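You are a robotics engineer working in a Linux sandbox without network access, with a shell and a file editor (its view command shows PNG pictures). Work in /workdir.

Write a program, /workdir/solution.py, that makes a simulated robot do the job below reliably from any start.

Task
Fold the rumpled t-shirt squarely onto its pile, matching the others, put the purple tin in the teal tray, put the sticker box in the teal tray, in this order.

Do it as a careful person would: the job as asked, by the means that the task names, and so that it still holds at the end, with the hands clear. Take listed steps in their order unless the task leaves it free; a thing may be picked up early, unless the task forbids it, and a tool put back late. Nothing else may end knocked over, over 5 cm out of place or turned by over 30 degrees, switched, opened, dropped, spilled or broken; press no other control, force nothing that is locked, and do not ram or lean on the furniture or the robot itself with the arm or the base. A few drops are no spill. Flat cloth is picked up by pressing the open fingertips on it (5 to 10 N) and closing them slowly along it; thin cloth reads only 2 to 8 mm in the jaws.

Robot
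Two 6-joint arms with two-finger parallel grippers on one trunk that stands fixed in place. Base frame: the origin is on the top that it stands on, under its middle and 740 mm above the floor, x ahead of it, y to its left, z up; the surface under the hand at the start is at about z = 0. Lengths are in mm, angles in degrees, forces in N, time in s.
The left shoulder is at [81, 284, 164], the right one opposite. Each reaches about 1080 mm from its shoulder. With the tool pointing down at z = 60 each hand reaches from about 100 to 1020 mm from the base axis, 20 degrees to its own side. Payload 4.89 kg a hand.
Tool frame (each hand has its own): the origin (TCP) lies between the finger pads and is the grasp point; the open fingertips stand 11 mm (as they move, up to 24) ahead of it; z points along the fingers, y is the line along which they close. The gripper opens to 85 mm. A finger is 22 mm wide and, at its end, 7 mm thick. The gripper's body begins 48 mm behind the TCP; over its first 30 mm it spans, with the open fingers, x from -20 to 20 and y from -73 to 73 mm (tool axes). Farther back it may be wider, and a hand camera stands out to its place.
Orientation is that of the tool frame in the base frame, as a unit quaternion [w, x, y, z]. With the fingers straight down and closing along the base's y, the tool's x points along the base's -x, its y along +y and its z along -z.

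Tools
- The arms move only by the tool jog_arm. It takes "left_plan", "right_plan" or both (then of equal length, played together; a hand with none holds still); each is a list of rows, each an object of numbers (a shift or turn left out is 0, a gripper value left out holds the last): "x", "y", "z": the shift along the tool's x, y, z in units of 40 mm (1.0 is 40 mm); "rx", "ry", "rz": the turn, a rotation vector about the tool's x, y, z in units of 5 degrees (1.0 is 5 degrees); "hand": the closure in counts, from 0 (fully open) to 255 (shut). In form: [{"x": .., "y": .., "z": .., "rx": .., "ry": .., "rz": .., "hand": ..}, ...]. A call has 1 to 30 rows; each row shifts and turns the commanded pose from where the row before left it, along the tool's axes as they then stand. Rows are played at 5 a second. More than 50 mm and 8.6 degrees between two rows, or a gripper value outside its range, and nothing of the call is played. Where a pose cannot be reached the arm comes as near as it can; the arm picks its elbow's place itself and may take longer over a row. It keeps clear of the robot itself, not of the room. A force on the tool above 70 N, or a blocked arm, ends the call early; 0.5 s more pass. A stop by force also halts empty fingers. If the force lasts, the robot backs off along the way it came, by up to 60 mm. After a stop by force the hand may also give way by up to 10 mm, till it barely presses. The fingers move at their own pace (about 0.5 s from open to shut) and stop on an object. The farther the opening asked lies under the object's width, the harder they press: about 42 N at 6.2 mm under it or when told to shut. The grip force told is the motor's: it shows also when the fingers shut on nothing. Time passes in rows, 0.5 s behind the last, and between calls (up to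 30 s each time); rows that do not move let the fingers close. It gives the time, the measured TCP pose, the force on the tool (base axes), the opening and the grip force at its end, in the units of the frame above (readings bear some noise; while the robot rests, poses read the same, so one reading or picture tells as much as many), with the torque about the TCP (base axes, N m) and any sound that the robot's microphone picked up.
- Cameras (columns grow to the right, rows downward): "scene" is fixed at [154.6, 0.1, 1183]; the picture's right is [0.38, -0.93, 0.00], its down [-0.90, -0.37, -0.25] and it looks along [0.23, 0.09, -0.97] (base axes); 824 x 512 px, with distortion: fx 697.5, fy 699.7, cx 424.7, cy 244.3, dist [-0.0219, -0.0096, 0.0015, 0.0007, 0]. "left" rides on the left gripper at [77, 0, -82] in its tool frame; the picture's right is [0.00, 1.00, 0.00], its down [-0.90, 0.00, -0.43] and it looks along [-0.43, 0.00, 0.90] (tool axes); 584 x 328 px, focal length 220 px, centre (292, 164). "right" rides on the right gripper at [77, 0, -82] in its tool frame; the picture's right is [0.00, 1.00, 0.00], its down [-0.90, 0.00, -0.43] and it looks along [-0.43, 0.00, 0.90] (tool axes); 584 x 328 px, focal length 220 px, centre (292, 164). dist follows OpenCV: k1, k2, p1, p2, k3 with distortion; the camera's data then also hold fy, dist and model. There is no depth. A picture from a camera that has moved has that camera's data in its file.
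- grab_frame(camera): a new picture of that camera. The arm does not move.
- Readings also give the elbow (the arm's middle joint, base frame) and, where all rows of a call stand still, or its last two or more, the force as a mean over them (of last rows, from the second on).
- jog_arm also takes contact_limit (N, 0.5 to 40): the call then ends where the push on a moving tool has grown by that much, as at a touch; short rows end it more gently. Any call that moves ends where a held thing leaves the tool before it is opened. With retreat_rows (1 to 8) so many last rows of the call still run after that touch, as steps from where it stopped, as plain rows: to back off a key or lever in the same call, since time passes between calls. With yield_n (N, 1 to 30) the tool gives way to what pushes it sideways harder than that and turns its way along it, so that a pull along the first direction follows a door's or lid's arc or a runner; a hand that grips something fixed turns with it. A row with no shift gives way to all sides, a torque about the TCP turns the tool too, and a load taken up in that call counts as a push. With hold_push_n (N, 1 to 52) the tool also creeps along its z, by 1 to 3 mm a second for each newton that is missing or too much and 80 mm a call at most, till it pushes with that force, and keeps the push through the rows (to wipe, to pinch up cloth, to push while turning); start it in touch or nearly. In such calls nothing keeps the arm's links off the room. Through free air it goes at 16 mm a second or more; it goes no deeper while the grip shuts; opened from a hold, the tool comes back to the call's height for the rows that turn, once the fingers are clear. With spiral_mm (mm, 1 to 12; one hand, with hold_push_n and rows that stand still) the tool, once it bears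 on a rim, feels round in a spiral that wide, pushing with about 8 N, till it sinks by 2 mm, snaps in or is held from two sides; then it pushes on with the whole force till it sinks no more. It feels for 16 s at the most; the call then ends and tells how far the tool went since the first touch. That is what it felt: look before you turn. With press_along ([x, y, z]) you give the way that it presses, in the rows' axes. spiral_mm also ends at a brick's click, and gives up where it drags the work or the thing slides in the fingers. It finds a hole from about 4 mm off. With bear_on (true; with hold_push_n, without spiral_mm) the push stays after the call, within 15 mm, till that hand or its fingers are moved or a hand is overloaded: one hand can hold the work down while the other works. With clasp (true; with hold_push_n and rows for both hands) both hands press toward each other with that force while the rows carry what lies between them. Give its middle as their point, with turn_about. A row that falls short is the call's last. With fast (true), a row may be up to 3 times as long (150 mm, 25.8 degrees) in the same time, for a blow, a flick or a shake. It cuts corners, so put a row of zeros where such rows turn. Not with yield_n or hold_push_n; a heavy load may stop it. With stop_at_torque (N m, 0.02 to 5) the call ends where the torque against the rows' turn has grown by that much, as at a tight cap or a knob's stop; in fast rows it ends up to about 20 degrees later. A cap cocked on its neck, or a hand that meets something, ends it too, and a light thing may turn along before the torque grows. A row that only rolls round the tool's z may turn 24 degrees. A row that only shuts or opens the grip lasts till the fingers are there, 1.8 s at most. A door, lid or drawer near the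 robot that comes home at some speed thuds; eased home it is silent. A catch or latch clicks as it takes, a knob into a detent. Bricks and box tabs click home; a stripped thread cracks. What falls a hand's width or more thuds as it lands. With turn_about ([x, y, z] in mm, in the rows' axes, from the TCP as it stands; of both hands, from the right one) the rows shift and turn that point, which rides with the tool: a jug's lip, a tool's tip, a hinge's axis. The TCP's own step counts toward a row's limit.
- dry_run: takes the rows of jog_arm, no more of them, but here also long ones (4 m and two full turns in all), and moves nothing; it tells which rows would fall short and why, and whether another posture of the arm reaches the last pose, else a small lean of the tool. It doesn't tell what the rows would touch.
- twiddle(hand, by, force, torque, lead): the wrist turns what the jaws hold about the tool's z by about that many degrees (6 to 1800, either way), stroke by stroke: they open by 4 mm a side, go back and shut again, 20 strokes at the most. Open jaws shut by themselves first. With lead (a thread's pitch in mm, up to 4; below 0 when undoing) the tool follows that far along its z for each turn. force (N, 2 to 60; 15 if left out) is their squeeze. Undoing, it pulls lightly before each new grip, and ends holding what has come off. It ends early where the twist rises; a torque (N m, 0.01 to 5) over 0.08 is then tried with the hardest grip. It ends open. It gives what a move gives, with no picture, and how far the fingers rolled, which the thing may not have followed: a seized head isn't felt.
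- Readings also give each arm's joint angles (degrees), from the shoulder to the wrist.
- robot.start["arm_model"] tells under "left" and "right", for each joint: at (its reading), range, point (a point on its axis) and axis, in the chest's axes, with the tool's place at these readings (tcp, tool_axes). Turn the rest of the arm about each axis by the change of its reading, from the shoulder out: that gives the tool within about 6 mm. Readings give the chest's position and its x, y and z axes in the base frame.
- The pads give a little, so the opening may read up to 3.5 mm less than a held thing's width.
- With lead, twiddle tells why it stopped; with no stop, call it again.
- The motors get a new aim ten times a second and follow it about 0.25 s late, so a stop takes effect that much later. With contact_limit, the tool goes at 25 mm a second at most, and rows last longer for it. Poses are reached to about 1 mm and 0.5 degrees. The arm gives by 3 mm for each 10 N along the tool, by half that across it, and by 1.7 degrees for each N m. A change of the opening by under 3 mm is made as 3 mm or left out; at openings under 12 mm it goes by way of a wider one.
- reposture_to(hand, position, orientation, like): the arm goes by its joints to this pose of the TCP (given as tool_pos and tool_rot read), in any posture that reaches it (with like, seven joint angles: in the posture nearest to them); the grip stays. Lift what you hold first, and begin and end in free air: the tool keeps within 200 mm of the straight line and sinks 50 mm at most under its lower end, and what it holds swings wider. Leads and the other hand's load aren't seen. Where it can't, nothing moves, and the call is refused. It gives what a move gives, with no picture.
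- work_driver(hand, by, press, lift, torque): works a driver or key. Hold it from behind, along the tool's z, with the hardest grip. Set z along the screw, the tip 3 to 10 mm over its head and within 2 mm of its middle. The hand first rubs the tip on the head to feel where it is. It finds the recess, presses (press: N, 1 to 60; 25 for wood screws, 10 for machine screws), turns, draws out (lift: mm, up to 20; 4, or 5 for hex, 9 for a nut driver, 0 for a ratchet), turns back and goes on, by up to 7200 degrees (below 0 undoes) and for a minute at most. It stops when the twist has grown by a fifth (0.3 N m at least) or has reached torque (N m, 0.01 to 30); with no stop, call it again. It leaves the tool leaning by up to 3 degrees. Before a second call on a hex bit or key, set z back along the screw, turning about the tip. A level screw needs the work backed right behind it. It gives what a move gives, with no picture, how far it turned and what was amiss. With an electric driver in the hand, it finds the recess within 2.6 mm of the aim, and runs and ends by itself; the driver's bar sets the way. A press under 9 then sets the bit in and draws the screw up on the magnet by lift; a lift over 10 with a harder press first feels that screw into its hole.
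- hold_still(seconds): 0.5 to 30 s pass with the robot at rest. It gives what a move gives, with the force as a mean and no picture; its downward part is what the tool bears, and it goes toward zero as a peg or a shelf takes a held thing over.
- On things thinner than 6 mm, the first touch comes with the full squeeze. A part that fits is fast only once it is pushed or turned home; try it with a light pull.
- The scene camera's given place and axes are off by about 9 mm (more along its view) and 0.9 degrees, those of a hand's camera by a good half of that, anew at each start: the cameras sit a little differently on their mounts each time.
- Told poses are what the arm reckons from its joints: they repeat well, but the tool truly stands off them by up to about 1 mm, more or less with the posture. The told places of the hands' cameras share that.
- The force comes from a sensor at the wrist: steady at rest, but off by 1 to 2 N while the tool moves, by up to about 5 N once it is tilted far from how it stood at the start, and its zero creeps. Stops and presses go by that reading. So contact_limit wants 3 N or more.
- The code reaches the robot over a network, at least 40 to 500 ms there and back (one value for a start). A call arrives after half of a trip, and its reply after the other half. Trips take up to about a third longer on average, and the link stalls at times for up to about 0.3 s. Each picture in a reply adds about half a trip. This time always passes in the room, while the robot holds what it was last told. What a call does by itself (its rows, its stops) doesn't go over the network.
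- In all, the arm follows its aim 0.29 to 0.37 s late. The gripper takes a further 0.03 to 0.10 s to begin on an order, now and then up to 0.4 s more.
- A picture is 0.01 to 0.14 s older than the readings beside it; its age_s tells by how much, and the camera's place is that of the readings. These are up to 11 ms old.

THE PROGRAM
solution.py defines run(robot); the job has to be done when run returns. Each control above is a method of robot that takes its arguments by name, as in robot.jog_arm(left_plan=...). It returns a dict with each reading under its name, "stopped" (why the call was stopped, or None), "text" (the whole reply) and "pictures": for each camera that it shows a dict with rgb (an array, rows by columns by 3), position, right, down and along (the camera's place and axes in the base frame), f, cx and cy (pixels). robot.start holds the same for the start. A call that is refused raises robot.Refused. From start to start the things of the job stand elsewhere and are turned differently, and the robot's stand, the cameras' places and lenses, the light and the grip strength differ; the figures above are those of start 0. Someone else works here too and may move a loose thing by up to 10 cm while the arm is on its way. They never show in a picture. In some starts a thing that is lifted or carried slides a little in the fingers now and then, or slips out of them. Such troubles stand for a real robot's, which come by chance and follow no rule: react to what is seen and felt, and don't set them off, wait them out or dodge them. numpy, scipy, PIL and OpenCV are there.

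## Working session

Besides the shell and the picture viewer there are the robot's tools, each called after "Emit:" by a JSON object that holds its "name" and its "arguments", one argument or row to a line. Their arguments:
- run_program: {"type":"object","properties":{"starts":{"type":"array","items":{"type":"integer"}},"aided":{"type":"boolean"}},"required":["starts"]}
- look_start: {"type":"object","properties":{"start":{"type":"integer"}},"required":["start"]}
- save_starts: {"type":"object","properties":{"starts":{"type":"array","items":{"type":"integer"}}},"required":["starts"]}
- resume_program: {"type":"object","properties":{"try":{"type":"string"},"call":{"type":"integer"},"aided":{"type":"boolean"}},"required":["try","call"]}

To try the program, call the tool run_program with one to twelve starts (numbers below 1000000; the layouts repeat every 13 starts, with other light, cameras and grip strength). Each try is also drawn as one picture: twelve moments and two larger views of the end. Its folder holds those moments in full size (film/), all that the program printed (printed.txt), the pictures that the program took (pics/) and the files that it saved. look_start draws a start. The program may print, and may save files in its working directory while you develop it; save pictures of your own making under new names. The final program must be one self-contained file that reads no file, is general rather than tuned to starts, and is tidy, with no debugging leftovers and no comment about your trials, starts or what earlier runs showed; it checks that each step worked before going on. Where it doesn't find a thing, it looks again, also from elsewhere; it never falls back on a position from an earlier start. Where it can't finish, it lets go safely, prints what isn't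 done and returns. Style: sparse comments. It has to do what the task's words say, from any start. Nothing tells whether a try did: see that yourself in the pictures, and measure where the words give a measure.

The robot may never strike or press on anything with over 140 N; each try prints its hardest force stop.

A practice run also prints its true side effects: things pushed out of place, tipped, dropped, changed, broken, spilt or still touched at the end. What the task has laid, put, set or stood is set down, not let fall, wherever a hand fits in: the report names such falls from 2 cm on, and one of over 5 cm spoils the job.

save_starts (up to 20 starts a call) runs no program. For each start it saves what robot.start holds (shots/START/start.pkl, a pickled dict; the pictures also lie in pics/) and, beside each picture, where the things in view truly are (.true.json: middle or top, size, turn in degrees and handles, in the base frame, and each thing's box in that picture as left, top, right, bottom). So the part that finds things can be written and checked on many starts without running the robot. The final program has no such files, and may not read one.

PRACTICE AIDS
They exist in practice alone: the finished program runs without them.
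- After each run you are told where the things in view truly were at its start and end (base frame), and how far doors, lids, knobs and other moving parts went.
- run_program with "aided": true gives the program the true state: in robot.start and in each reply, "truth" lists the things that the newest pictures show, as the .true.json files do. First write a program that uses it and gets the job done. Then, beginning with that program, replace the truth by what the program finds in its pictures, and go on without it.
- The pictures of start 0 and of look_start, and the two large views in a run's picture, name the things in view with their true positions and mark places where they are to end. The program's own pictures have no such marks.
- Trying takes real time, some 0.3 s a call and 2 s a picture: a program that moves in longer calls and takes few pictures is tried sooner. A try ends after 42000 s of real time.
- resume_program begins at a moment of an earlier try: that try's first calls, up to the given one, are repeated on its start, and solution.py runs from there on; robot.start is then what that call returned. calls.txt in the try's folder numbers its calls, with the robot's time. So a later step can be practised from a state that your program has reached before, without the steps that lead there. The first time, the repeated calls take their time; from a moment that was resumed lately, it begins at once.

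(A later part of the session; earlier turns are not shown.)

View /workdir/pics/ilast.png

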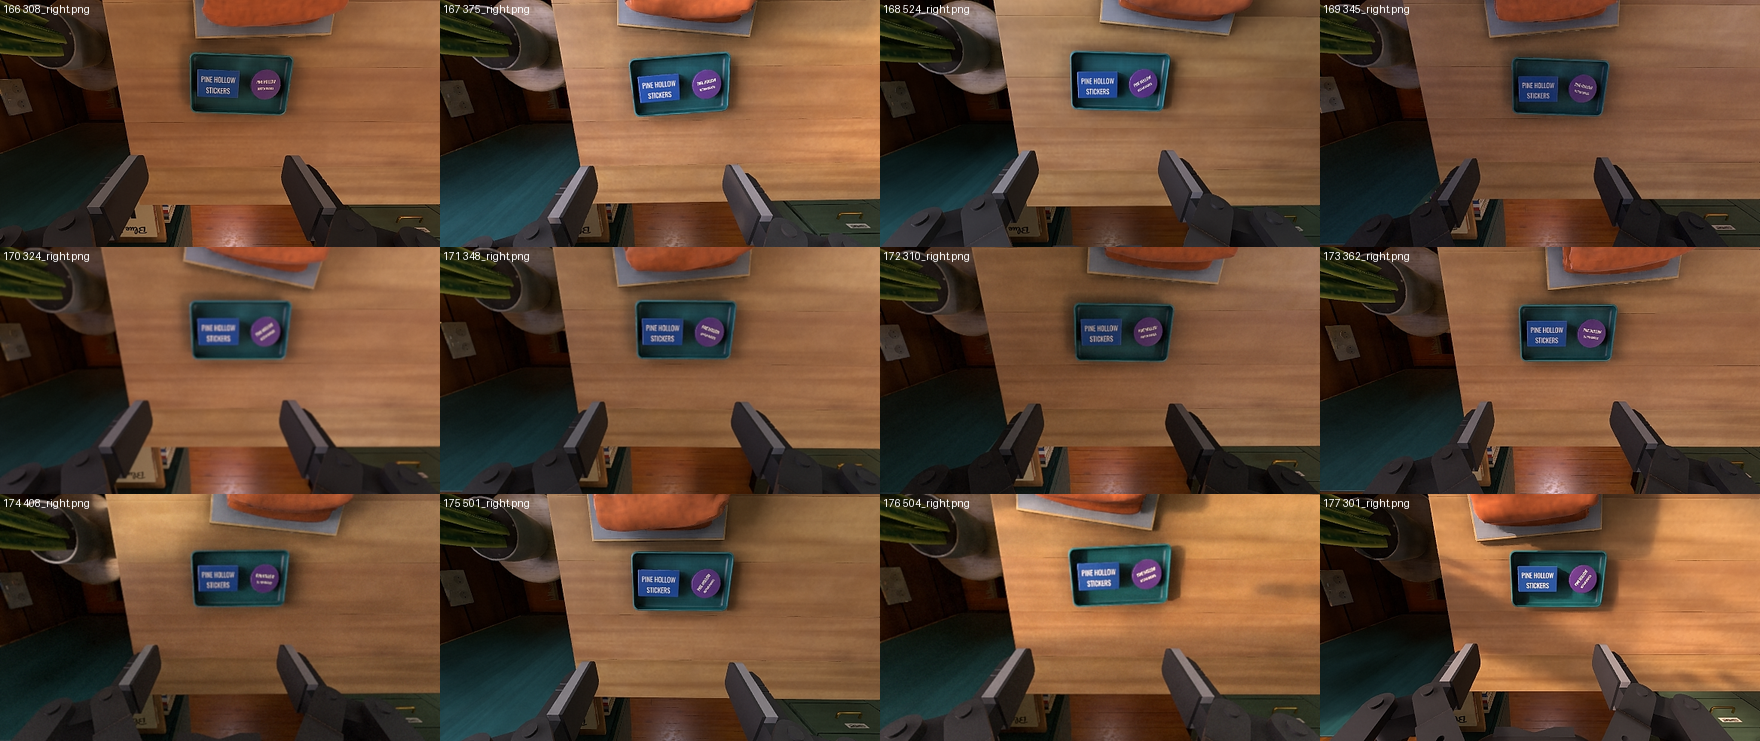

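View /workdir/pics/v.png

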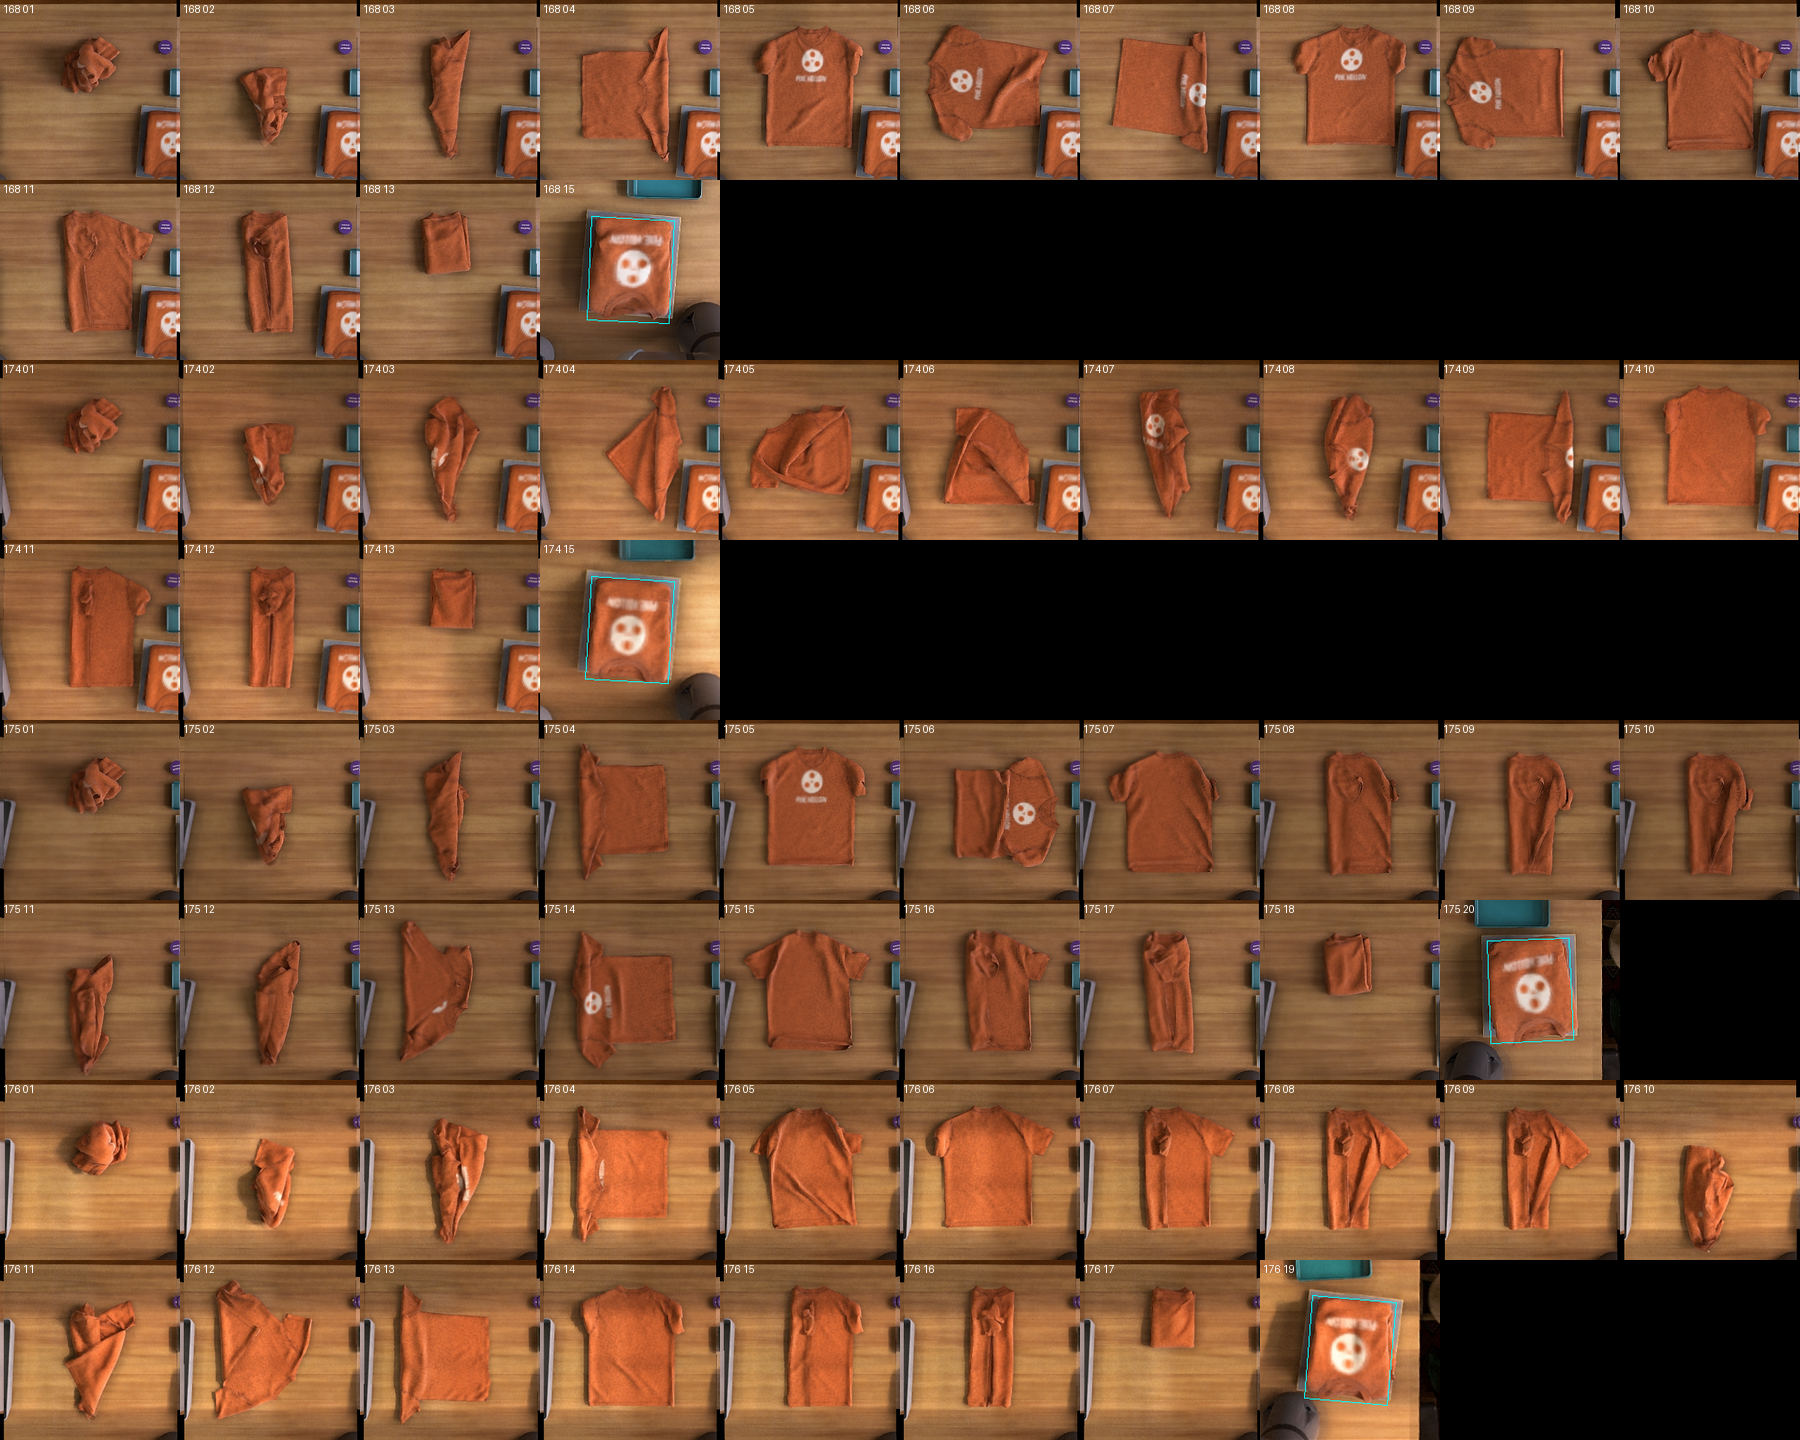

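```bash
cd /workdir && md5sum solution.py dev/final_036.py && python3 -m py_compile solution.py && echo compiles && wc -l solution.py && grep -nE "open\(|imread|imwrite|np\.load|np\.save|pickle|truth" solution.py; echo "grep done"
```

```text
3bfffbb96273a93922d31e19a670b789  solution.py
3bfffbb96273a93922d31e19a670b789  dev/final_036.py
compiles
1309 solution.py
grep done
```

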